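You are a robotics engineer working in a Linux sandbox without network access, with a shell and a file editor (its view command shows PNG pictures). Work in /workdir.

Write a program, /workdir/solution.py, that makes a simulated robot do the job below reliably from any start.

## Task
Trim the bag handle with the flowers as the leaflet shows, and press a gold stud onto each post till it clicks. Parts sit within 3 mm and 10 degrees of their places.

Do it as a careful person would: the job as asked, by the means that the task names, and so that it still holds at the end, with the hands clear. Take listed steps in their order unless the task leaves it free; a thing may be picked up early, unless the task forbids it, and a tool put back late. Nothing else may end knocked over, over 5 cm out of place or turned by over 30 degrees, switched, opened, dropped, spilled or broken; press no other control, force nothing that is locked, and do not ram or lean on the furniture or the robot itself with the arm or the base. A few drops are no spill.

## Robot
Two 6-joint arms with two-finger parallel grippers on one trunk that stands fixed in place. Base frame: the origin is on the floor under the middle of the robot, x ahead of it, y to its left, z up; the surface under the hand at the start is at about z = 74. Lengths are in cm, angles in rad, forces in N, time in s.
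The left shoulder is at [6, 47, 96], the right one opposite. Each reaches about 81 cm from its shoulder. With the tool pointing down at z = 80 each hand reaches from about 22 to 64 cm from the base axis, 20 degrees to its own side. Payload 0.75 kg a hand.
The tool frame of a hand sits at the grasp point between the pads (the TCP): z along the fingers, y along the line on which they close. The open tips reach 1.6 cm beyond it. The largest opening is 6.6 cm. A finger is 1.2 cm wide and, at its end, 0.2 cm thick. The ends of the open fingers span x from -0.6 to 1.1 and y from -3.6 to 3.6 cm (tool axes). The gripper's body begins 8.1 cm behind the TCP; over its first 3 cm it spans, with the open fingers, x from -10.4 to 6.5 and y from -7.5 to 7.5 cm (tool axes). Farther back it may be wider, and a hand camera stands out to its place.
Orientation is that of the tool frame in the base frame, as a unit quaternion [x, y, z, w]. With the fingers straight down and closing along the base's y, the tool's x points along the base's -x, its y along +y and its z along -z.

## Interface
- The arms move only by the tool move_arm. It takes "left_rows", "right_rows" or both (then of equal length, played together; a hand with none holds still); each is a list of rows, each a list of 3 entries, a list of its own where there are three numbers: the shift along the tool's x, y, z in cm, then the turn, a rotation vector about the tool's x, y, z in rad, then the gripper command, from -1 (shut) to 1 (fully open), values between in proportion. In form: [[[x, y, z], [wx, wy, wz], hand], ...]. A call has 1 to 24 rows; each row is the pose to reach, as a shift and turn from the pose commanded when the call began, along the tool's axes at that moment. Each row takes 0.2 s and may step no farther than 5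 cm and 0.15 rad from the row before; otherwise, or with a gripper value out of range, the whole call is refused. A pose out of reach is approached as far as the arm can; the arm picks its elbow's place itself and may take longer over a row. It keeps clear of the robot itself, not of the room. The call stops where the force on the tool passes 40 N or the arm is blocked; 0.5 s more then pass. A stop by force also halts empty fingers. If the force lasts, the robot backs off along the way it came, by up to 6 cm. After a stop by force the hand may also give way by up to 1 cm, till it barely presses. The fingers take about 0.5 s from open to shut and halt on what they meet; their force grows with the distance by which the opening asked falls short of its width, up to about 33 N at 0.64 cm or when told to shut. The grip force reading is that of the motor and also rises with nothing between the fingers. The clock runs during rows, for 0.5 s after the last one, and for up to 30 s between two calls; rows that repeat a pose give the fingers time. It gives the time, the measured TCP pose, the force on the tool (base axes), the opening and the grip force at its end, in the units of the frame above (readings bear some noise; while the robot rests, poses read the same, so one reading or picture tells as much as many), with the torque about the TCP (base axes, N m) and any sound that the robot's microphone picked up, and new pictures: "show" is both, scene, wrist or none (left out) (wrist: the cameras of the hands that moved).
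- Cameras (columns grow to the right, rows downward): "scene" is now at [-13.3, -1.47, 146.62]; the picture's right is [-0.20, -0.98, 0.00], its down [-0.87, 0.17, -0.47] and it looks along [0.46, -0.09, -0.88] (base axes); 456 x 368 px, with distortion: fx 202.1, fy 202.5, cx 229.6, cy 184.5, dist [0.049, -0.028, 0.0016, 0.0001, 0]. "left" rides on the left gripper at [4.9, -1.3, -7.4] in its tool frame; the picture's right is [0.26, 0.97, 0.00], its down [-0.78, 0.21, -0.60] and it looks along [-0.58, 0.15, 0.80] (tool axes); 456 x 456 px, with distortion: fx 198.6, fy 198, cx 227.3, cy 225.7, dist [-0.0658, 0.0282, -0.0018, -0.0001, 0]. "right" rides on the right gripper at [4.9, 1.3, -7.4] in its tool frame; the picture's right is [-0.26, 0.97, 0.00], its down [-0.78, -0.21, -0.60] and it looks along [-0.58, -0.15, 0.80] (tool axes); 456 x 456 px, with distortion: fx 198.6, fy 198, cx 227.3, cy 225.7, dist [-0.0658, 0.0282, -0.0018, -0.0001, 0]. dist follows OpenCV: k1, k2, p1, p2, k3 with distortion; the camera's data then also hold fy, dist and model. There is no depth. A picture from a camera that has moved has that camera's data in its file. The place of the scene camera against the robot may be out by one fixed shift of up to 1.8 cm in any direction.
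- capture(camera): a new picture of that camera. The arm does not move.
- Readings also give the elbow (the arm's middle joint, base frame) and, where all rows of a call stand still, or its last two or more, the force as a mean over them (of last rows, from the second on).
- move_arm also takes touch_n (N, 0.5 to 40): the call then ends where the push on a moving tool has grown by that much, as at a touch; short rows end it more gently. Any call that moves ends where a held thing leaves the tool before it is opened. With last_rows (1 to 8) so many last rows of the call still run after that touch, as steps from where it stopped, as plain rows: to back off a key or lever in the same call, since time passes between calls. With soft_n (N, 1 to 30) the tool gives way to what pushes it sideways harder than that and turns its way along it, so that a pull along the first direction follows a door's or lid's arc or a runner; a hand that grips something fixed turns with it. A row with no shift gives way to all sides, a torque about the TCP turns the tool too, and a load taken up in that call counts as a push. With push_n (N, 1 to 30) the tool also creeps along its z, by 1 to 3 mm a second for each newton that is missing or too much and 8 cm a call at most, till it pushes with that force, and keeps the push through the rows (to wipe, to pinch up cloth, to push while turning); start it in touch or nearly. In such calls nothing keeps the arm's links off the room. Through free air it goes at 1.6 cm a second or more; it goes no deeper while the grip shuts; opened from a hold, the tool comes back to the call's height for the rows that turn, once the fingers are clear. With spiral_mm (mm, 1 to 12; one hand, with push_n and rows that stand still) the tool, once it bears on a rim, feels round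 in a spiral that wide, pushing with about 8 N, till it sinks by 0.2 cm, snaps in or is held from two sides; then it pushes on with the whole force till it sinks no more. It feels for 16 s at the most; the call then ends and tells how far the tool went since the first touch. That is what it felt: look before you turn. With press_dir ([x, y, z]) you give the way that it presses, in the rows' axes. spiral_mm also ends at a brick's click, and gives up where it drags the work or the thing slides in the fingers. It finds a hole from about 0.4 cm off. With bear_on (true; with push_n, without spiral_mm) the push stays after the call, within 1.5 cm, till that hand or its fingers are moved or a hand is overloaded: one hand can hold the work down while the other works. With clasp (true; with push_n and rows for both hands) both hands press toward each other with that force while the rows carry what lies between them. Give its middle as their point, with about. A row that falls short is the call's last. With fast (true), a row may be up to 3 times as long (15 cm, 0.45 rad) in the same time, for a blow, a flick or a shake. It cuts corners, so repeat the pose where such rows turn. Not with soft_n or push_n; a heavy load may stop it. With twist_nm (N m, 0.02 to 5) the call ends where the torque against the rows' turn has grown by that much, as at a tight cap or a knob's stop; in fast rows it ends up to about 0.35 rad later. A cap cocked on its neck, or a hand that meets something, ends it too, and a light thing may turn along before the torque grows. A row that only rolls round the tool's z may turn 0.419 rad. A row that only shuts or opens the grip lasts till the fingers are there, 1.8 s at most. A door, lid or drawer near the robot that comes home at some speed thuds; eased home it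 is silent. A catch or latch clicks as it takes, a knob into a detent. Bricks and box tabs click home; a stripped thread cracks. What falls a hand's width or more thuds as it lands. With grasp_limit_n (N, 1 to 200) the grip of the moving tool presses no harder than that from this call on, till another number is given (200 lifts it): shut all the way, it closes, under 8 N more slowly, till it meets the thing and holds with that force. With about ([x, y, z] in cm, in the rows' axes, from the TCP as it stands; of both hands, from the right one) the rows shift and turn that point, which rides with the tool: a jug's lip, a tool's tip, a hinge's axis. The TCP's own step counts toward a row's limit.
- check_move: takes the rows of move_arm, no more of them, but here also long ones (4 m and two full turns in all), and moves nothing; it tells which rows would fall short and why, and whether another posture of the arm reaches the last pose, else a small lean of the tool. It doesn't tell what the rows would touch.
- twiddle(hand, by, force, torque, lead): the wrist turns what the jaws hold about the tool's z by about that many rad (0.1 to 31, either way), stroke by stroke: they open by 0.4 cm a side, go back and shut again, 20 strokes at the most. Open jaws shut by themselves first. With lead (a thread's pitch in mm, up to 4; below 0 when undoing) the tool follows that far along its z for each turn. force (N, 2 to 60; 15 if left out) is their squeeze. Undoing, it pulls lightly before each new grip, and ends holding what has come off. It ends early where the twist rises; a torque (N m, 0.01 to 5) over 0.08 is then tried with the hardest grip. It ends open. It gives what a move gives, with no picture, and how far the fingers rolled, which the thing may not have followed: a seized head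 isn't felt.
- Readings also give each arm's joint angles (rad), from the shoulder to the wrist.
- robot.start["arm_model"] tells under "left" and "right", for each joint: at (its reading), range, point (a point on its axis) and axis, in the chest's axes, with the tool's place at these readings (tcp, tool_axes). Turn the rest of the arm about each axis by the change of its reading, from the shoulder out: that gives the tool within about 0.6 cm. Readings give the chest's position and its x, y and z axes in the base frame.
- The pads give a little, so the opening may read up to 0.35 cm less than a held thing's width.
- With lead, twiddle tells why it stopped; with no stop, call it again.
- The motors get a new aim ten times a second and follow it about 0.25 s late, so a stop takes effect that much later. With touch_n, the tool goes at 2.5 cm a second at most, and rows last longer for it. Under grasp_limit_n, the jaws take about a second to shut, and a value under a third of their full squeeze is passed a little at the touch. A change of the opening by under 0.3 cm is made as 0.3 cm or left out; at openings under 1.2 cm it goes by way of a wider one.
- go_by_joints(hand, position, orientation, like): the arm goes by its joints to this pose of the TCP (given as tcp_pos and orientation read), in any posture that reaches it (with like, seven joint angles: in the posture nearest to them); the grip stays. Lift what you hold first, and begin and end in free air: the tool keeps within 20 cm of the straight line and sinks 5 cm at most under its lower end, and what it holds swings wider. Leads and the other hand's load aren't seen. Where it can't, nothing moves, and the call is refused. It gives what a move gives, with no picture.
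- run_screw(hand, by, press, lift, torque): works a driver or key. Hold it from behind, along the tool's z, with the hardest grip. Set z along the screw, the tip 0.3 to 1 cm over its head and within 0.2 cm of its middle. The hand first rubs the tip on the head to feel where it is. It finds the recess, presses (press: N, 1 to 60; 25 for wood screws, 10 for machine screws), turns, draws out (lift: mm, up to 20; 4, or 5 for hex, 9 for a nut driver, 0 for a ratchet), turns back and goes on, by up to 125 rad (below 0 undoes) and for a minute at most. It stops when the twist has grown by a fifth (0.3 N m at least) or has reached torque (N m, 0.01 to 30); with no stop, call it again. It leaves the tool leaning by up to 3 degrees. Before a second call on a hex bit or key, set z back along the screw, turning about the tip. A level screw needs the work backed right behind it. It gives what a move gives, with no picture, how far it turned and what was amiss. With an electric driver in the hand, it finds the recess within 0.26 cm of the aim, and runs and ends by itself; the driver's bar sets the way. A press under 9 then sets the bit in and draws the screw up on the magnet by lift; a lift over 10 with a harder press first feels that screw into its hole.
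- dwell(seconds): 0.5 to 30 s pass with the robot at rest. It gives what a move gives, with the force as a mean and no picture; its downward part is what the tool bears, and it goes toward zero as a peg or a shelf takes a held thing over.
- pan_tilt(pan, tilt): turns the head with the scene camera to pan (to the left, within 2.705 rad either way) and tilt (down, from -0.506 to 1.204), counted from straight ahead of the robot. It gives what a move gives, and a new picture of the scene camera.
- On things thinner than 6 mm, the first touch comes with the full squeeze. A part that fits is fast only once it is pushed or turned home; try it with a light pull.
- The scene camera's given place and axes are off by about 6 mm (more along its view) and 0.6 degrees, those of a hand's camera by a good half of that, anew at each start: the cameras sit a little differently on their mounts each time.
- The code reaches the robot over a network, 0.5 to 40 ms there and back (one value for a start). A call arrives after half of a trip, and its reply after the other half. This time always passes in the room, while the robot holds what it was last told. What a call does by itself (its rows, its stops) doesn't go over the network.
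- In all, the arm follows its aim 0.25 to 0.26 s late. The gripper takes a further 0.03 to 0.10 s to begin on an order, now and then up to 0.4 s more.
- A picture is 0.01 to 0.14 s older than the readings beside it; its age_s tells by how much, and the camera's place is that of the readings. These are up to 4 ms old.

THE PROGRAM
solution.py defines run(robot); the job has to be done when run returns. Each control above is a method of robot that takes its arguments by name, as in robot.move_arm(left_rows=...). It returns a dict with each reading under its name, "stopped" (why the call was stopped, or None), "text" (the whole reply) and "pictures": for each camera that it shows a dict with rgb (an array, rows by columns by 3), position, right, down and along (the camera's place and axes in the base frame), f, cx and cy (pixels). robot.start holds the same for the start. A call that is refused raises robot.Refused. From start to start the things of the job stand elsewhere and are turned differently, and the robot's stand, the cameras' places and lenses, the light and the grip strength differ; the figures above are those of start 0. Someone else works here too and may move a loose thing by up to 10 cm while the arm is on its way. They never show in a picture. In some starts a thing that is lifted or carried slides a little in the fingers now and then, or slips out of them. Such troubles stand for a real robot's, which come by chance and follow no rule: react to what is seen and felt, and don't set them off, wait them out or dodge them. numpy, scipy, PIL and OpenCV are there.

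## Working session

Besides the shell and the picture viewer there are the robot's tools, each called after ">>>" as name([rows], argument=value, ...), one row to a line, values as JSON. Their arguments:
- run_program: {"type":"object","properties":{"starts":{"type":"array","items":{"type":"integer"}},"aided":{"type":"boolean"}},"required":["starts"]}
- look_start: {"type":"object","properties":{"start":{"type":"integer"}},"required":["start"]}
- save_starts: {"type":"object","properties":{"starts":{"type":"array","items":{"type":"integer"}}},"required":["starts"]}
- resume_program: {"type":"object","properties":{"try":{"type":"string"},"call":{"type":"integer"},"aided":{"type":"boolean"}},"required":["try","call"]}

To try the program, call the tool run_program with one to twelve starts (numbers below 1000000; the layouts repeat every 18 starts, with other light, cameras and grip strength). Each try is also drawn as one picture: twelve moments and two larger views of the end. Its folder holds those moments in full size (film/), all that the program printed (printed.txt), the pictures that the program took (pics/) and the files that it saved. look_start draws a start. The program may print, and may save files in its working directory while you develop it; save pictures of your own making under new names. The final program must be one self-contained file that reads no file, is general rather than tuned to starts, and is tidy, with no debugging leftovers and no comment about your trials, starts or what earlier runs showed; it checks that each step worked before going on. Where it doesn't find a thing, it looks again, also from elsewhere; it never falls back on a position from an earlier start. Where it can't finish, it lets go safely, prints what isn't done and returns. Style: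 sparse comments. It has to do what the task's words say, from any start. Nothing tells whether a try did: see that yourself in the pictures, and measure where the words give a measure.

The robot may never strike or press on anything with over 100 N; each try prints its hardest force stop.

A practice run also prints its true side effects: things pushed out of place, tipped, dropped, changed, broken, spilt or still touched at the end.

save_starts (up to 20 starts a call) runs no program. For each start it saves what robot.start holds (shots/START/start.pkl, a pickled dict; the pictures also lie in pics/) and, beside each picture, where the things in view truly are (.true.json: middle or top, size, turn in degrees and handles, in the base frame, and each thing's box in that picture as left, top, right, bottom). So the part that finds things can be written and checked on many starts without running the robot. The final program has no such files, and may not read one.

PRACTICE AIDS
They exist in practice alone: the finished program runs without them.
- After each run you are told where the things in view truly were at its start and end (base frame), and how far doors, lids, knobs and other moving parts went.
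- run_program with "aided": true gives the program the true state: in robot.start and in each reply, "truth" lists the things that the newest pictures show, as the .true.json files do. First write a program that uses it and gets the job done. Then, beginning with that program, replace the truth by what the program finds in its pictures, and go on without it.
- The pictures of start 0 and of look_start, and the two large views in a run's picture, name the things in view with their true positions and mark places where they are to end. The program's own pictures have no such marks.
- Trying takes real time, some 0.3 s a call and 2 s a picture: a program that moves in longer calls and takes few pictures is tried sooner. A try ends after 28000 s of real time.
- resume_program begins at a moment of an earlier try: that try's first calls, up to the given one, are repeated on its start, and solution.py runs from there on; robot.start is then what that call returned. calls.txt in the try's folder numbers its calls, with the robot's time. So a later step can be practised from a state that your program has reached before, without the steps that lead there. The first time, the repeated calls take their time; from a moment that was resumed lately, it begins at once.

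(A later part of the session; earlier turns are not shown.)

```bash
cd /workdir && cat mk.sh && wc -l src/*.py && cat src/a_geom.py src/b_view.py src/c_model.py
```

```text
#!/bin/bash
cd /workdir; cat src/*.py "$@" > solution.py; python3 -m py_compile solution.py
   64 src/a_geom.py
  125 src/b_view.py
  208 src/c_model.py
  173 src/d_arm.py
  124 src/e_find.py
   86 src/f_plan.py
  362 src/g_job.py
 1142 total
"""Trims the flower bag handle: five large flowers, five small flowers, five studs."""
import cv2
import numpy as np
from scipy.optimize import linear_sum_assignment
from scipy.spatial.transform import Rotation

UP = np.array([0.0, 0.0, 1.0])


# ---------------------------------------------------------------- geometry

def rot(vector):
    return Rotation.from_rotvec(vector).as_matrix()


def rotvec(matrix):
    return Rotation.from_matrix(matrix).as_rotvec()


def frame(position=(0, 0, 0), axes=None):
    pose = np.eye(4)
    pose[:3, 3] = position
    if axes is not None:
        pose[:3, :3] = Rotation.from_matrix(axes).as_matrix()
    return pose


def level(position, yaw):
    return frame(position, rot(yaw * UP))


def inv(pose):
    back = np.eye(4)
    back[:3, :3] = pose[:3, :3].T
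    back[:3, 3] = -pose[:3, :3].T @ pose[:3, 3]
    return back


def apply(pose, points):
    return np.asarray(points, float) @ pose[:3, :3].T + pose[:3, 3]


def twist(six):
    return frame(six[:3], rot(six[3:]))


def untwist(pose):
    return np.r_[pose[:3, 3], rotvec(pose[:3, :3])]


def yaw_of(pose):
    return np.arctan2(pose[1, 0] - pose[0, 1], pose[0, 0] + pose[1, 1])


def wrap(angle, period=2 * np.pi):
    return (angle + period / 2) % period - period / 2


def norm(vector):
    return np.linalg.norm(vector, axis=-1)


def ramp(x, zero, one):
    return np.clip((x - zero) / (one - zero), 0, 1)


# ---------------------------------------------------------------- pictures

def table_colour(rgb):
    log = np.log(rgb + 4.0)
    red, blue = log[..., 0] - log[..., 1], log[..., 2] - log[..., 1]
    green = (red < -0.08) & (red > -0.5) & (blue < 0.04) & (blue > -0.35) & (rgb[..., 1] > 70)
    green &= rgb[..., 1] >= np.percentile(rgb[green, 1], 40)
    return np.median(rgb[green], axis=0)


class View:
    """A picture with its lens, its pose as read and colours balanced on the table top."""

    def __init__(self, picture, table):
        self.rgb = picture['rgb'].astype(np.float32)
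        self.size = np.array(self.rgb.shape[1::-1])
        self.pose = frame(picture['position'], np.array([picture[k] for k in ('right', 'down', 'along')]).T)
        self.focal = np.array([picture['f'], picture.get('fy', picture['f'])], float)
        self.middle = np.array([picture['cx'], picture['cy']], float)
        self.dist = np.array(picture.get('dist', np.zeros(5)), float)
        self.white = np.log(table + 4.0) + (0.18, 0.0, 0.07)

    def project(self, points):
        xy = np.clip(points[..., :2] / np.maximum(points[..., 2:], 0.2), -2.5, 2.5)
        x, y = xy[..., 0], xy[..., 1]
        k1, k2, p1, p2, k3 = self.dist
        r2 = x * x + y * y
        gain = 1 + np.minimum(r2, 3) * (k1 + np.minimum(r2, 3) * (k2 + np.minimum(r2, 3) * k3))
        bent = np.stack([x * gain + 2 * p1 * x * y + p2 * (r2 + 2 * x * x),
                         y * gain + 2 * p2 * x * y + p1 * (r2 + 2 * y * y)], -1)
        return bent * self.focal + self.middle

    def rays(self, pixels):
        pixels = np.asarray(pixels, float)
        rays = np.ones(pixels.shape[:-1] + (3,))
        rays[..., :2] = (pixels - self.middle) / self.focal
        for _ in range(8):
            rays[..., :2] += (pixels - self.project(rays)) / self.focal
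        return rays

    def inside(self, pixels, margin=2):
        return np.all((pixels >= margin) & (pixels <= self.size - 1 - margin), axis=-1)

    def sample(self, pixels):
        grid = pixels.reshape(-1, pixels.shape[-2], 2).astype(np.float32)
        if not grid.size:
            return np.zeros(pixels.shape[:-1] + (3,), np.float32)
        return cv2.remap(self.rgb, grid, None, cv2.INTER_LINEAR).reshape(pixels.shape[:-1] + (3,))

    def tones(self, rgb):
        log = np.log(rgb + 4.0) - self.white
        return log[..., 0] - log[..., 1], log[..., 2] - log[..., 1], log[..., 1], log.max(-1)

    def like(self, colour, rgb):
        """How much each colour sample looks like the named material, from 0 to 1."""
        red, blue, green, light = self.tones(rgb)
        lit = ramp(light, -1.5, -1.1)
        if colour == 'black':
            return ramp(light, -0.8, -1.2)
        if colour == 'pink':
            return lit * ramp(red, 0.15, 0.3) * ramp(blue - 0.2 * red, -0.05, 0.05) * ramp(red - blue, 0.0, 0.1)
        if colour == 'purple':
            return lit * ramp(red, 0.03, 0.15) * ramp(blue, 0.2, 0.35) * ramp(blue - red, 0.0, 0.1)
        if colour == 'blue':
            return lit * ramp(red, 0.0, -0.12) * ramp(blue, 0.1, 0.22)
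        if colour == 'red':
            return lit * ramp(red, 0.45, 0.8) * ramp(blue + 0.3 * red, -0.1, 0.1) * ramp(blue - 0.22 * red, 0.05, -0.05)
        if colour == 'yellow':
            return lit * ramp(blue, -0.35, -0.6) * ramp(red + 0.33 * blue, 0.08, -0.03) * ramp(green, -0.9, -0.6)
        if colour == 'white':
            return ramp(light, -1.1, -0.7) * ramp(abs(red), 0.13, 0.06) * ramp(abs(blue), 0.14, 0.07)
        if colour == 'table':
            return lit * ramp(red, -0.04, -0.12) * ramp(abs(blue + 0.08), 0.25, 0.15)
        if colour == 'wood':
            return lit * ramp(red, 0.0, 0.15) * ramp(blue, -0.2, -0.4)
        if colour == 'leather':
            return lit * ramp(red + 0.33 * blue, 0.18, 0.26) * ramp(blue + 0.2 * red, 0.0, -0.15)
        if colour == 'brass':
            return lit * ramp(red + 0.33 * blue, 0.28, 0.18) * ramp(blue, -0.3, -0.5)
        if colour == 'gold':
            return ramp(light, -1.8, -1.4) * ramp(red - 0.7 * blue, 0.02, 0.22) * ramp(red, 0.6, 0.45)
        raise ValueError(colour)

    def edges(self, pixels, normals, reach, inner, outer=None):
        """Looks along each normal for the step out of a material; gives its offset and a weight."""
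        step, wing = 0.5, 5
        count = int(reach / step) + wing + 3
        offsets = step * np.arange(-count, count + 1)
        places = pixels[:, None] + offsets[:, None] * normals[:, None]
        rgb = self.sample(places)
        share = self.like(inner, rgb) - (self.like(outer, rgb) if outer else 0)
        total = np.cumsum(share, axis=1)
        at = np.arange(wing + 3, len(offsets) - wing - 3)
        drop = (total[:, at - 1] - total[:, at - wing - 1] - total[:, at + wing] + total[:, at]) / wing
        drop /= 2 if outer else 1
        rows = np.arange(len(pixels))
        best = np.argmax(drop * (1 - 0.3 * (offsets[at] / reach) ** 2), axis=1)
        weight = ramp(drop[rows, best], 0.3, 0.7)
        best = at[best]
        near = best[:, None] + np.arange(-3, 4)
        slope = norm(rgb[rows[:, None], near + 1] - rgb[rows[:, None], near - 1])
        best = near[rows, np.argmax(slope * np.array([0.7, 0.85, 1, 1, 1, 0.85, 0.7]), axis=1)]
        strip = rgb[rows[:, None], best[:, None] + np.arange(-4, 5)]
        before, after = strip[:, :2].mean(1), strip[:, -2:].mean(1)
        contrast = norm(before - after)
        mix = np.einsum('nkc,nc->nk', strip - after[:, None], before - after) / (contrast[:, None] ** 2 + 1e-6)
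        found = offsets[best] + step * (np.clip(mix[:, 1:-1], -0.2, 1.2).sum(1) - 3.5)
        weight *= ramp(contrast, 6, 25) * self.inside(pixels + found[:, None] * normals, 4)
        if inner != 'black':
            weight *= 1 - ramp(self.tones(after)[3], -1.1, -1.5)
        return found, weight


def outline(view, pose, parts, directions=24):
    """Points and outward picture normals on the silhouette of a body made of convex parts."""
    angles = 2 * np.pi * np.arange(directions) / directions
    normals = np.stack([np.cos(angles), np.sin(angles)], 1)
    reach = view.project(apply(pose, parts)) @ normals.T
    points = np.take_along_axis(parts, reach.argmax(1)[..., None], 1).reshape(-1, 3)
    normals = np.tile(normals, (len(parts), 1))
    probe = (view.project(apply(pose, points)) + 1.5 * normals) @ normals[:directions].T
    free = ~np.all(probe[:, None] < reach.max(1)[None], axis=2).any(1)
    return points[free], normals[free]


# ---------------------------------------------------------------- shapes

def ring(radius, height, count=24):
    turn = np.linspace(0, 2 * np.pi, count, endpoint=False)
    return np.stack([radius * np.cos(turn), radius * np.sin(turn), 0 * turn + height], 1)


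def flower_shape(petals, middle, length, width, egg, slope, height, thick, cup, hub):
    x, y, _ = ring(1, 0, 32).T
    rim = np.stack([length * x, width * y * (1 + egg * x), cup * y * y], 1)
    petal = np.vstack([rim + thick / 2 * UP, rim - thick / 2 * UP]) @ rot([0, -slope, 0]).T + (middle, 0, height)
    parts = [petal @ rot(2 * np.pi * k / petals * UP).T for k in range(petals)]
    return np.array(parts + [np.vstack([ring(hub, 0, 32), ring(hub, 0.25, 32)])])


# Things have their origin in the middle of their foot; a flower's x runs along a petal.
PETALS = {'large': 6, 'small': 5}
SHAPES = {
    'large': flower_shape(6, 1.667, 0.85, 0.927, 0.18, 0.298, 0.40, 0.153, 0.0, 0.95),
    'small': flower_shape(5, 1.26, 0.512, 0.565, 0.15, 0.438, 0.32, 0.125, 0.0, 0.95),
    'stud': np.vstack([ring(0.75, 0)] + [ring(0.75 * np.cos(a), 0.95 + 0.45 * np.sin(a))
                                         for a in np.linspace(0, 1.5, 7)])[None],
}

# The handle's origin is the foot of the middle post; its x runs from the ring to the red tab.
POST_PITCH, POST_HEIGHT = 5.6, 1.4
STITCH_ROW, STITCH_PITCH, STITCH_MIDDLE, STITCH_HALF = 1.40, 0.5, 0.0, 28
JIG_END, JIG_SIDE, JIG_TOP, JIG_FOOT = 20.45, 3.77, -0.51, -1.32


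# Outlines of the open fingertips in the tool frame, with y toward the camera's side.
OPEN, TIP_X, TIP_Z = 6.6, (-0.06, 0.96), 1.6
FINGERS = np.array([[(1.80, 4.70, -2.11), (0.96, 3.3, 1.6), (-0.06, 3.3, 1.6), (-0.55, 3.39, -0.58)],
                    [(1.71, -4.17, -1.51), (0.96, -3.3, 1.6), (-0.06, -3.3, 1.6), (-0.55, -3.34, -0.52)]])


def post_pose(index):
    return frame(((index - 2) * POST_PITCH, 0, 0))


# ---------------------------------------------------------------- fitting shapes to a picture

NUDGE = 1e-4
NUDGES = [twist(NUDGE * e) for e in np.eye(6)]


class Piece:
    """Something that is seen as part of a fit, with some play about its expected pose."""

    def __init__(self, measure, guess=None, play=(1e-4,) * 6):
        self.measure = measure
        self.pose = self.guess = np.eye(4) if guess is None else guess
        self.play = np.array(play, float)
        self.hits = self.share = 0


class Fit:
    """The pose of a group of pieces, from distances along picture normals."""

    def __init__(self, view, guess, sigma, pieces, reaches):
        self.view, self.pieces = view, pieces
        self.pose = self.guess = inv(view.pose) @ guess
        self.prior = 1 / np.concatenate([sigma] + [p.play for p in pieces]) ** 2
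        for reach in reaches:
            self.refine(reach)
        self.place = view.pose @ self.pose
        self.hits = sum(piece.hits for piece in pieces)

    def pixels(self, pose, points):
        return self.view.project(apply(pose, points))

    def refine(self, reach):
        data, slopes = [], []
        for k, piece in enumerate(self.pieces):
            whole = self.pose @ piece.pose
            points, normals, found, weight = piece.measure(self.view, whole, reach)
            start = self.pixels(whole, points)
            moved = [self.pose @ n @ piece.pose for n in NUDGES] + [whole @ n for n in NUDGES]
            block = np.stack([np.sum((self.pixels(m, points) - start) * normals, 1) / NUDGE for m in moved], 1)
            slope = np.zeros((len(points), len(self.prior)))
            slope[:, :6], slope[:, 6 * k + 6:6 * k + 12] = block[:, :6], block[:, 6:]
            slopes.append(slope)
            data.append((points, normals, np.sum(start * normals, 1) + found, weight * self.view.inside(start)))
        slopes, weights = np.vstack(slopes), np.concatenate([d[3] for d in data])
        spread = max(reach / 2.5, 0.6)
        for _ in range(4):
            misses = [target - np.sum(self.pixels(self.pose @ p.pose, points) * normals, 1)
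                      for p, (points, normals, target, _) in zip(self.pieces, data)]
            miss = np.concatenate(misses)
            trust = weights / (1 + (miss / spread) ** 2) ** 2 / max(spread, 1.0) ** 2
            away = np.concatenate([untwist(inv(b.guess) @ b.pose) for b in [self] + self.pieces])
            info = slopes.T @ (slopes * trust[:, None]) + np.diag(self.prior)
            step = np.linalg.solve(info, slopes.T @ (trust * miss) - self.prior * away).reshape(-1, 6)
            for body, six in zip([self] + self.pieces, step):
                body.pose = body.pose @ twist(six)
        self.sigma = np.sqrt(np.diag(np.linalg.inv(info))[:6])
        for piece, left, d in zip(self.pieces, misses, data):
            piece.hits = int(np.sum((d[3] > 0.15) & (abs(left) < 1.0)))
            piece.share = piece.hits / max(len(left), 1)


def silhouette(parts, inner, outer=None, directions=24):
    def measure(view, pose, reach):
        points, normals = outline(view, pose, parts, directions)
        return (points, normals) + view.edges(view.project(apply(pose, points)), normals, reach, inner, outer)
    return measure


def crosswise(view, pose, points, along):
    """Unit picture normals of lines that run through the points."""
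    tangent = view.project(apply(pose, points + 0.01 * along)) - view.project(apply(pose, points))
    return np.stack([tangent[:, 1], -tangent[:, 0]], 1) / (norm(tangent)[:, None] + 1e-9)


def jig_edges(view, pose, reach):
    eye = inv(pose)[:3, 3]
    corners = np.array([(-1, -1, 0), (1, -1, 0), (1, 1, 0), (-1, 1, 0)]) * (JIG_END, JIG_SIDE, 0)
    points, normals = [], []
    for a, b in zip(corners, np.roll(corners, -1, 0)):
        along = (b - a) / norm(b - a)
        out = np.cross(along, UP)
        line = a + np.arange(0.5, norm(b - a), 0.7)[:, None] * along
        line += UP * (JIG_FOOT if (eye - a) @ out > 0 else JIG_TOP)
        normal = crosswise(view, pose, line, along)
        inward = view.project(apply(pose, line * (0.99, 0.95, 1) + 0.1 * UP * (line[0, 2] < JIG_TOP))) - view.project(apply(pose, line))
        points.append(line)
        normals.append(normal * -np.sign(np.sum(inward * normal, 1))[:, None])
    points, normals = np.vstack(points), np.vstack(normals)
    found, weight = view.edges(view.project(apply(pose, points)), normals, reach, 'wood', 'table')
    return points, normals, found, 0.3 * weight * (apply(pose, points)[:, 2] > 1)


def stitches(view, pose, reach):
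    """The two rows of white stitches: their offset across the strap and, close to the fit, along it."""
    x_axis, y_axis = np.eye(3)[:2]
    centres = np.array([(STITCH_MIDDLE + k * STITCH_PITCH, side * STITCH_ROW, 0)
                        for side in (-1, 1) for k in range(-STITCH_HALF, STITCH_HALF + 1)])
    centres = centres[(apply(pose, centres)[:, 2] > 1) & view.inside(view.project(apply(pose, centres)), 8)]
    start = view.project(apply(pose, centres))
    across, along = crosswise(view, pose, centres, x_axis), crosswise(view, pose, centres, y_axis)
    inward = view.project(apply(pose, centres * (1, 0.9, 1))) - start
    scale = np.sum(inward * across, 1) / (0.1 * STITCH_ROW)
    across, scale = across * np.sign(scale)[:, None], abs(scale) + 1e-6
    inward = inward / (0.1 * STITCH_ROW * scale[:, None])
    period = (view.project(apply(pose, centres + 0.01 * x_axis)) - start) * (STITCH_PITCH / 0.01)

    wing = np.clip(np.round(0.2 * scale / 0.5), 4, 10).astype(int)
    count = int(2 * min(reach, 8))
    offsets = 0.5 * np.arange(-count - 14, count + 15)
    phase = np.arange(-8, 8) / 8 + 1 / 16
    taper = np.cos(np.pi * phase / 2) ** 2
    rgb = view.sample((start[:, None, None] + offsets[:, None, None] * inward[:, None, None]
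                       + phase[:, None] * period[:, None, None]).reshape(len(centres), len(offsets) * 16, 2))
    rgb = rgb.reshape(len(centres), len(offsets), 16, 3)
    pale = rgb[..., 2] + 0.5 * rgb[..., 1]
    profile = pale @ taper / taper.sum()
    leather = view.like('leather', rgb) @ taper / taper.sum()
    rows, at = np.arange(len(centres))[:, None], np.arange(14, len(offsets) - 14)
    inner, outer = at + wing[:, None], at - wing[:, None]
    ridge = (profile[:, at] - np.maximum(profile[rows, inner], profile[rows, outer])) / (profile[rows, inner] + 20)
    ridge *= ramp(leather[rows, inner + 2], 0.6, 0.9)
    best = at[np.argmax(ridge, axis=1)][:, None]
    weight = ramp(ridge.max(1, initial=0), 0.1, 0.4)
    near = best + np.arange(-3, 4)
    mass = np.maximum(profile[rows, near] - np.maximum(profile[rows, near[:, :1]], profile[rows, near[:, -1:]]), 0) + 1e-6
    shift = np.sum(mass * offsets[near], 1) / mass.sum(1)

    line = pale[rows, near[:, 2:5]].mean(1)
    wave = (line - (line @ taper / taper.sum())[:, None]) @ (taper * np.exp(2j * np.pi * phase)) / taper.sum()
    slide = np.angle(wave) / (2 * np.pi) * np.sum(period * along, 1)
    crisp = ramp(abs(wave) / (line.mean(1) + 20), 0.04, 0.12) * ramp(norm(period), 3, 5) * (reach < 3)
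    return (np.vstack([centres, centres]), np.vstack([across, along]), np.r_[shift, slide],
            2 * np.r_[weight, weight * crisp])


def finger_edges(view, pose, reach):
    points, normals = [], []
    for corners in FINGERS * (1, np.sign(inv(pose)[1, 3]), 1):
        middle = view.project(apply(pose, corners.mean(0)))
        for a, b in zip(corners, corners[1:]):
            along = (b - a) / norm(b - a)
            line = a + np.arange(0.2, norm(b - a) - 0.15, 0.15)[:, None] * along
            normal = crosswise(view, pose, line, along)
            points.append(line)
            normals.append(normal * np.sign((view.project(apply(pose, line)) - middle) @ normal[0])[:, None])
    points, normals = np.vstack(points), np.vstack(normals)
    return (points, normals) + view.edges(view.project(apply(pose, points)), normals, reach, 'black')


def bare_post(view, pose, reach):
    """Where along the strap a post stands, from its yellow against the leather."""
    x_axis = np.eye(3)[0]
    points = np.array([0.45, 0.6, 0.75, 0.9, 1.05])[:, None] * UP
    start = view.project(apply(pose, points))
    sideways = view.project(apply(pose, points + 0.01 * x_axis)) - start
    normals = crosswise(view, pose, points, UP)
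    scale = np.sum(sideways * normals, 1) / 0.01
    offsets = 0.05 * np.arange(-46, 47)
    rgb = view.sample(view.project(apply(pose, points[:, None] + offsets[:, None] * x_axis)))
    shine = cv2.blur(view.like('brass', rgb).astype(np.float32), (7, 1))
    leather = cv2.blur(view.like('leather', rgb).astype(np.float32), (7, 1))
    score = shine[:, 12:-12] * np.minimum(leather[:, :-24], leather[:, 24:])
    score *= abs(offsets[12:-12] * scale[:, None]) < reach + 4
    near = abs(np.arange(score.shape[1]) - score.argmax(1)[:, None]) <= 6
    shift = (score * near) @ offsets[12:-12] / (np.sum(score * near, 1) + 1e-6)
    return points, normals, shift * scale, ramp(score.max(1), 0.15, 0.5) * (1 if reach > 2 else 0.2)
```

```bash
cd /workdir && cat src/d_arm.py src/e_find.py
```

```text
# ---------------------------------------------------------------- arms

JOINTS = [0, 1, 3, 4, 5, 6]
STIFFNESS = 100 * np.array([300, 300, 300, 150, 150, 150.0])
FLANGE = np.array([[0, 0, 1], [0, 1, 0], [-1, 0, 0.0]])
TOOL_DOWN = frame(axes=np.diag([-1.0, 1.0, -1.0]))
CRUISE = 81.5


class Snag(Exception):
    """A step went wrong and may be tried again."""


class Trouble(Exception):
    """The job cannot go on."""


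def leaning(tilt):
    """A tool that points down, leans toward +x by the tilt and closes along y."""
    return frame(axes=rot([0, -tilt, 0])) @ TOOL_DOWN


def raised(pose, height):
    return frame(height * UP) @ pose


def blend(start, goal, share):
    spin = rotvec(start[:3, :3].T @ goal[:3, :3])
    return frame(start[:3, 3] + share * (goal - start)[:3, 3], start[:3, :3] @ rot(share * spin))


def between(start, goal, shift=2.5, turn=0.09):
    step = untwist(inv(start) @ goal)
    count = int(max(norm(step[:3]) / shift, norm(step[3:]) / turn)) + 1
    return [blend(start, goal, k / count) for k in range(1, count + 1)]


class Arm:
    def __init__(self, robot, side):
        self.robot, self.side = robot, side
        model = robot.start['arm_model'][side]
        points = np.array(model['point'])[JOINTS]
        chest = frame(robot.start['chest position'], np.array(robot.start['chest axes']).T)
        self.base = chest @ frame(points[1])
        self.links = norm(np.diff([points[1], points[2], points[4], model['tcp']], axis=0))
        self.outward = np.sign(points[1, 1])
        self.signs = np.array([-self.outward, 1, 1, -self.outward, 1, -self.outward])
        self.grip, self.trim = 1.0, np.zeros(6)
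        self.clicked = False
        self.note(robot.start)
        offset = (self.angles - np.array(model['at'])[JOINTS]) * (0, 1, 1, 0, 1, 0)
        self.limits = np.array(model['range'])[JOINTS].T + offset
        self.lead = np.mean(self.slack(self.pose), axis=0)
        self.table = table_colour(robot.start['pictures'][side]['rgb'].astype(float))
        self.mount = np.eye(4)
        view = self.view()
        fingers = Piece(finger_edges)
        fit = Fit(view, self.pose, [0.35, 0.3, 0.45] + [0.005] * 3, [fingers], [24, 16, 10, 6, 4, 3, 2, 2])
        self.mount = inv(view.pose) @ self.pose @ inv(fit.pose)

    def forward(self, angles):
        upper = Rotation.from_euler('ZY', angles[:2]).as_matrix()
        fore = upper @ rot([0, angles[2], 0])
        hand = fore @ Rotation.from_euler('XYX', angles[3:]).as_matrix()
        return self.base @ frame(self.links @ [upper[:, 0], fore[:, 0], hand[:, 0]], hand @ FLANGE)

    def postures(self, poses):
        """Joint angles for an array of tool poses; the elbow is straight where they are out of reach."""
        upper, fore, hand = self.links
        local = inv(self.base) @ poses
        wrist = local[:, :3, 3] - hand * local[:, :3, 2]
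        bend = np.arccos(np.clip((norm(wrist) ** 2 - upper ** 2 - fore ** 2) / (2 * upper * fore), -1, 1))
        pan = np.arctan2(wrist[:, 1], wrist[:, 0])
        dip = -np.arcsin(wrist[:, 2] / norm(wrist)) - np.arctan2(fore * np.sin(bend), upper + fore * np.cos(bend))
        forearm = Rotation.from_euler('ZY', np.stack([pan, dip + bend], 1))
        turns = (forearm.inv() * Rotation.from_matrix(local[:, :3, :3] @ FLANGE.T)).as_euler('XYX')
        return np.column_stack([pan, dip, bend, turns])

    def solve(self, pose, near):
        angles = self.postures(pose[None])[0]
        if near[4] < 0 if abs(near[4]) > 0.2 else abs(wrap(angles[3] - near[3])) > np.pi / 2:
            angles[3:] = wrap(angles[3:] * (1, -1, 1) + (np.pi, 0, np.pi))
        return angles

    def note(self, reply):
        self.reply = reply
        self.pose = frame(reply[self.side + '_tcp_pos'], Rotation.from_quat(reply[self.side + '_orientation']).as_matrix())
        self.opening = reply[self.side + '_opening']
        self.angles = self.solve(self.pose, np.array(reply[self.side + '_joint angles'])[JOINTS] * self.signs)

    def view(self):
        picture = (self.reply.get('pictures') or {}).get(self.side)
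        if picture is None:
            picture = self.robot.capture(camera=self.side)['pictures'][self.side]
        view = View(picture, self.table)
        view.pose = view.pose @ self.mount
        return view

    def send(self, commands, grip=None, **options):
        """Plays commanded joint angles as rows."""
        self.grip = self.grip if grip is None else grip
        origin = inv(self.forward(self.angles + self.lead))
        rows = [untwist(origin @ self.forward(command)).tolist() for command in commands]
        rows = [[row[:3], row[3:], float(self.grip)] for row in rows]
        self.note(self.robot.move_arm(**{self.side + '_rows': rows}, **options))
        self.lead = commands[-1] - self.angles
        self.clicked |= any(sound in self.reply['text'].partition('heard')[2] for sound in ('snap', 'click'))
        if self.reply['stopped'] or 'out of reach' in self.reply['text']:
            self.resync()
            raise Snag('the %s arm was stopped' % self.side)

    def slack(self, pose):
        """The least and the most by which the commands lead the joints, from weight and friction."""
        lever = norm((pose - self.base)[:2, 3])
        sag = np.array([0, 8 - 0.52 * lever, -6.5, 0, 0, 0]) / 1000 + self.trim
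        stick = np.array([2.7, 0.28 * lever - 3, 5, 2.5, 3, 1]) / 1000
        return sag - stick, sag + stick

    def move(self, *goals, opening=None, shift=2.5, free=True, **options):
        """Goes along straight lines through the goals, easing out and leading each joint by its slack."""
        poses = [self.pose]
        for goal in goals:
            poses += between(poses[-1], goal, shift)
        poses[-1:] = [blend(poses[-2], poses[-1], share) for share in (0.55, 0.85, 0.97, 1.0)]
        angles, lead, commands = self.angles, self.lead, []
        for pose in poses[1:]:
            after = self.solve(pose, angles)
            if after[2] < 0.1:
                raise Snag('a pose is out of reach')
            lead = np.clip(lead + np.clip(10 * (after - angles), -0.025, 0.025), *self.slack(pose))
            angles = after
            commands.append(angles + lead)
        grip = None if opening is None else 2 * opening / OPEN - 1
        while commands:
            now, commands = commands[:24], commands[24:]
            self.send(now, grip, **({**options, 'show': 'none'} if commands else options))
        if free:
            self.trim = np.clip(self.trim + 0.4 * (angles - self.angles), -0.02, 0.02)

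    def resync(self):
        """Makes the commanded pose a known one again."""
        command = self.angles + np.mean(self.slack(self.pose), axis=0)
        goal = self.forward(command)
        try:
            self.note(self.robot.go_by_joints(hand=self.side, position=goal[:3, 3].tolist(),
                                              orientation=Rotation.from_matrix(goal[:3, :3]).as_quat().tolist(),
                                              like=list(self.reply[self.side + '_joint angles'])))
            self.lead = command - self.angles
        except self.robot.Refused:
            self.lead = np.zeros(6)

    def fingers(self, opening, **options):
        self.send([self.angles + self.lead] * 3, 2 * opening / OPEN - 1, **options)

    def rise(self, height=CRUISE, **options):
        if self.pose[2, 3] < height - 0.5:
            self.move(raised(self.pose, height - self.pose[2, 3]), shift=1.2, free=False, **options)

    def park(self):
        rest = frame((30, 38 * self.outward, 104)) @ TOOL_DOWN
        if norm((self.pose - rest)[:3, 3]) > 3:
            self.rise()
            self.move(rest, opening=OPEN)

    def press(self, contact, force):
        """Goes to a pose, pushes straight down there with the force and eases off."""
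        angles = self.solve(contact, self.angles)
        slopes = [(self.forward(angles + NUDGE * e) - contact)[2, 3] / NUDGE for e in np.eye(6)]
        loaded = -force * np.array(slopes) / STIFFNESS
        start, rest = self.angles + self.lead, angles + self.lead
        self.send([(start + rest) / 2, rest] + [rest + share * loaded for share in (0.25, 0.55, 0.85, 1, 1, 0.6, 0.2, 0)])


# ---------------------------------------------------------------- finding things

TABLE, PEG, STRAP = 74.0, 75.4, 75.35
SEAT = {'large': 0.0, 'small': 0.3, 'stud': 0.8}
RADIUS = {'large': 2.5, 'small': 1.75, 'stud': 0.75}
CELL = 0.2
GRID = np.stack(np.meshgrid(np.arange(15, 85, CELL), np.arange(-55, 65, CELL), [0.0], indexing='ij'), -1)[:, :, 0]


def on_plane(view, pixels, height):
    rays = view.rays(pixels) @ view.pose[:3, :3].T
    return view.pose[:3, 3] + rays * ((height - view.pose[2, 3]) / np.minimum(rays[..., 2], -1e-3))[..., None]


def seen_at(view, points):
    return view.project(apply(inv(view.pose), points))


def from_above(view, height):
    """The picture laid onto a level plane; black where it doesn't show that plane."""
    points = apply(inv(view.pose), GRID + height * UP)
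    return view.sample(view.project(points)) * (points[..., 2:] > 0.45 * norm(points)[..., None])


def disc(outer, inner=-1.0):
    span = CELL * np.arange(-int(outer / CELL), int(outer / CELL) + 1)
    radius = np.hypot(span, span[:, None])
    mask = (radius <= outer) & (radius > inner)
    return (mask / mask.sum()).astype(np.float32)


def around(values, kernel):
    return cv2.filter2D(values.astype(np.float32), -1, kernel)


def peaks(score, least, apart):
    score, found = score.copy(), []
    while score.max() > least and len(found) < 12:
        at = np.unravel_index(score.argmax(), score.shape)
        found.append((float(score[at]), GRID[at]))
        score[norm(GRID - GRID[at]) < apart] = 0
    return found


def find_handle(view):
    """The handle's pose from the long brown jig and the red tab at one end of it."""
    rgb = from_above(view, STRAP - 0.5)
    red, blue, _, light = view.tones(rgb)
    brown = cv2.morphologyEx(((red > 0.22) & (red - blue > 0.6) & (light > -1.6)).astype(np.uint8), cv2.MORPH_CLOSE, np.ones((7, 7)))
    count, labels = cv2.connectedComponents(cv2.morphologyEx(brown, cv2.MORPH_OPEN, np.ones((23, 23))))
    for k in range(1, count):
        corners = cv2.boxPoints(cv2.minAreaRect(GRID[labels == k][:, :2].astype(np.float32)))
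        width, length = sorted(np.diff(corners[:3], axis=0), key=norm)
        if abs(norm(length) - 2 * JIG_END) < 4 and abs(norm(width) - 2 * JIG_SIDE) < 4:
            poses = [level(np.r_[corners.mean(0), STRAP], np.arctan2(*way[::-1])) for way in (length, -length)]
            tab = np.linspace((15.5, 0, 0), (18, 0, 0), 10)
            return max(poses, key=lambda pose: view.tones(view.sample(seen_at(view, apply(pose, tab))))[0].mean())
    return None


def find_back(view, handle):
    """For each column of the grid, the x at which the free table ends behind the jig."""
    taken = view.like('table', from_above(view, TABLE)) < 0.3
    jig = apply(inv(handle), GRID)
    taken &= (GRID[..., 0] > handle[0, 3]) & ((abs(jig[..., 0]) > JIG_END + 1.5) | (abs(jig[..., 1]) > JIG_SIDE + 0.8))
    taken = cv2.morphologyEx(taken.astype(np.uint8), cv2.MORPH_OPEN, np.ones((25, 15)))
    return np.where(taken.any(0), GRID[taken.argmax(0), 0, 0], GRID[-1, 0, 0])


def find_spots(view):
    """Clear places on the table, those with most room first."""
    clear = cv2.medianBlur((view.like('table', from_above(view, TABLE)) > 0.5).astype(np.uint8), 3)
    room = CELL * cv2.distanceTransform(np.pad(clear, 1), cv2.DIST_L2, 5)[1:-1, 1:-1]
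    score = np.minimum(room, 6.5) - norm(GRID - (40, 0, 0)) / 12
    return [p + TABLE * UP for _, p in peaks(score * (room > 3.5), 0.5, 5)]


def find_flowers(view, kind, colour):
    """Scores and places of patches of the colour that are as large as the flower."""
    like = view.like(colour, from_above(view, PEG + 0.45))
    radius = RADIUS[kind]
    score = around(like, disc(0.8 * radius)) - around(like, disc(radius + 1.0, radius + 0.3))
    return [(s, p + PEG * UP) for s, p in peaks(score, 0.25, 3)]


def find_studs(view, handle):
    """Scores and places of small golden spots on the table."""
    rgb = from_above(view, TABLE + 0.7)
    red, blue, _, light = view.tones(rgb)
    jig = apply(inv(handle), GRID)
    gold = ramp(red - blue, 0.0, 0.55) * ramp(blue, -0.1, -0.3) * ramp(red, 0.6, 0.4) * ramp(light, -1.8, -1.3)
    gold *= (abs(jig[..., 0]) > JIG_END) | (abs(jig[..., 1]) > JIG_SIDE)
    table = around(view.like('table', rgb), disc(1.9, 1.2))
    score = (around(gold, disc(0.6)) - around(gold, disc(1.9, 1.2))) * ramp(table, 0.3, 0.6)
    return [(s, p + TABLE * UP) for s, p in peaks(score, 0.15, 2)]


def petal_turn(view, kind, colour, pose):
    """The turn about its own axis at which a flower at this pose has a petal."""
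    rims = np.array([ring(share * RADIUS[kind], 0.65 * share, 120) for share in (0.7, 0.8, 0.9, 1.0)])
    like = view.like(colour, view.sample(seen_at(view, apply(pose, rims)))).sum(0)
    return np.angle(like @ np.exp(2j * np.pi * PETALS[kind] * np.arange(120) / 120)) / PETALS[kind]


def fit_part(view, kind, colour, guess, sigma, reaches=(8, 6, 4, 3, 2, 2)):
    piece = Piece(silhouette(SHAPES[kind], colour, directions=48 if kind == 'stud' else 24))
    fit = Fit(view, guess, sigma, [piece], reaches)
    fit.share = piece.share
    return fit


def fit_handle(view, guess, index, stacks, sigma, reaches):
    """Fits jig, stitches, posts and the flowers on them; the guess and the result are the foot of one post."""
    back = inv(post_pose(index))
    pieces = [Piece(jig_edges, back, (0.1, 0.1, 0.02, 0.002, 0.001, 0.004)), Piece(stitches, back)]
    for k, stack in enumerate(stacks):
        if not stack:
            pieces.append(Piece(bare_post, back @ post_pose(k)))
        for kind, colour in stack[:2]:
            pieces.append(Piece(silhouette(SHAPES[kind], colour), raised(back @ post_pose(k), SEAT[kind]),
                                (0.04, 0.04, 0.04, 0.03, 0.03, 0.08)))
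    return Fit(view, guess, sigma, pieces, reaches)
```

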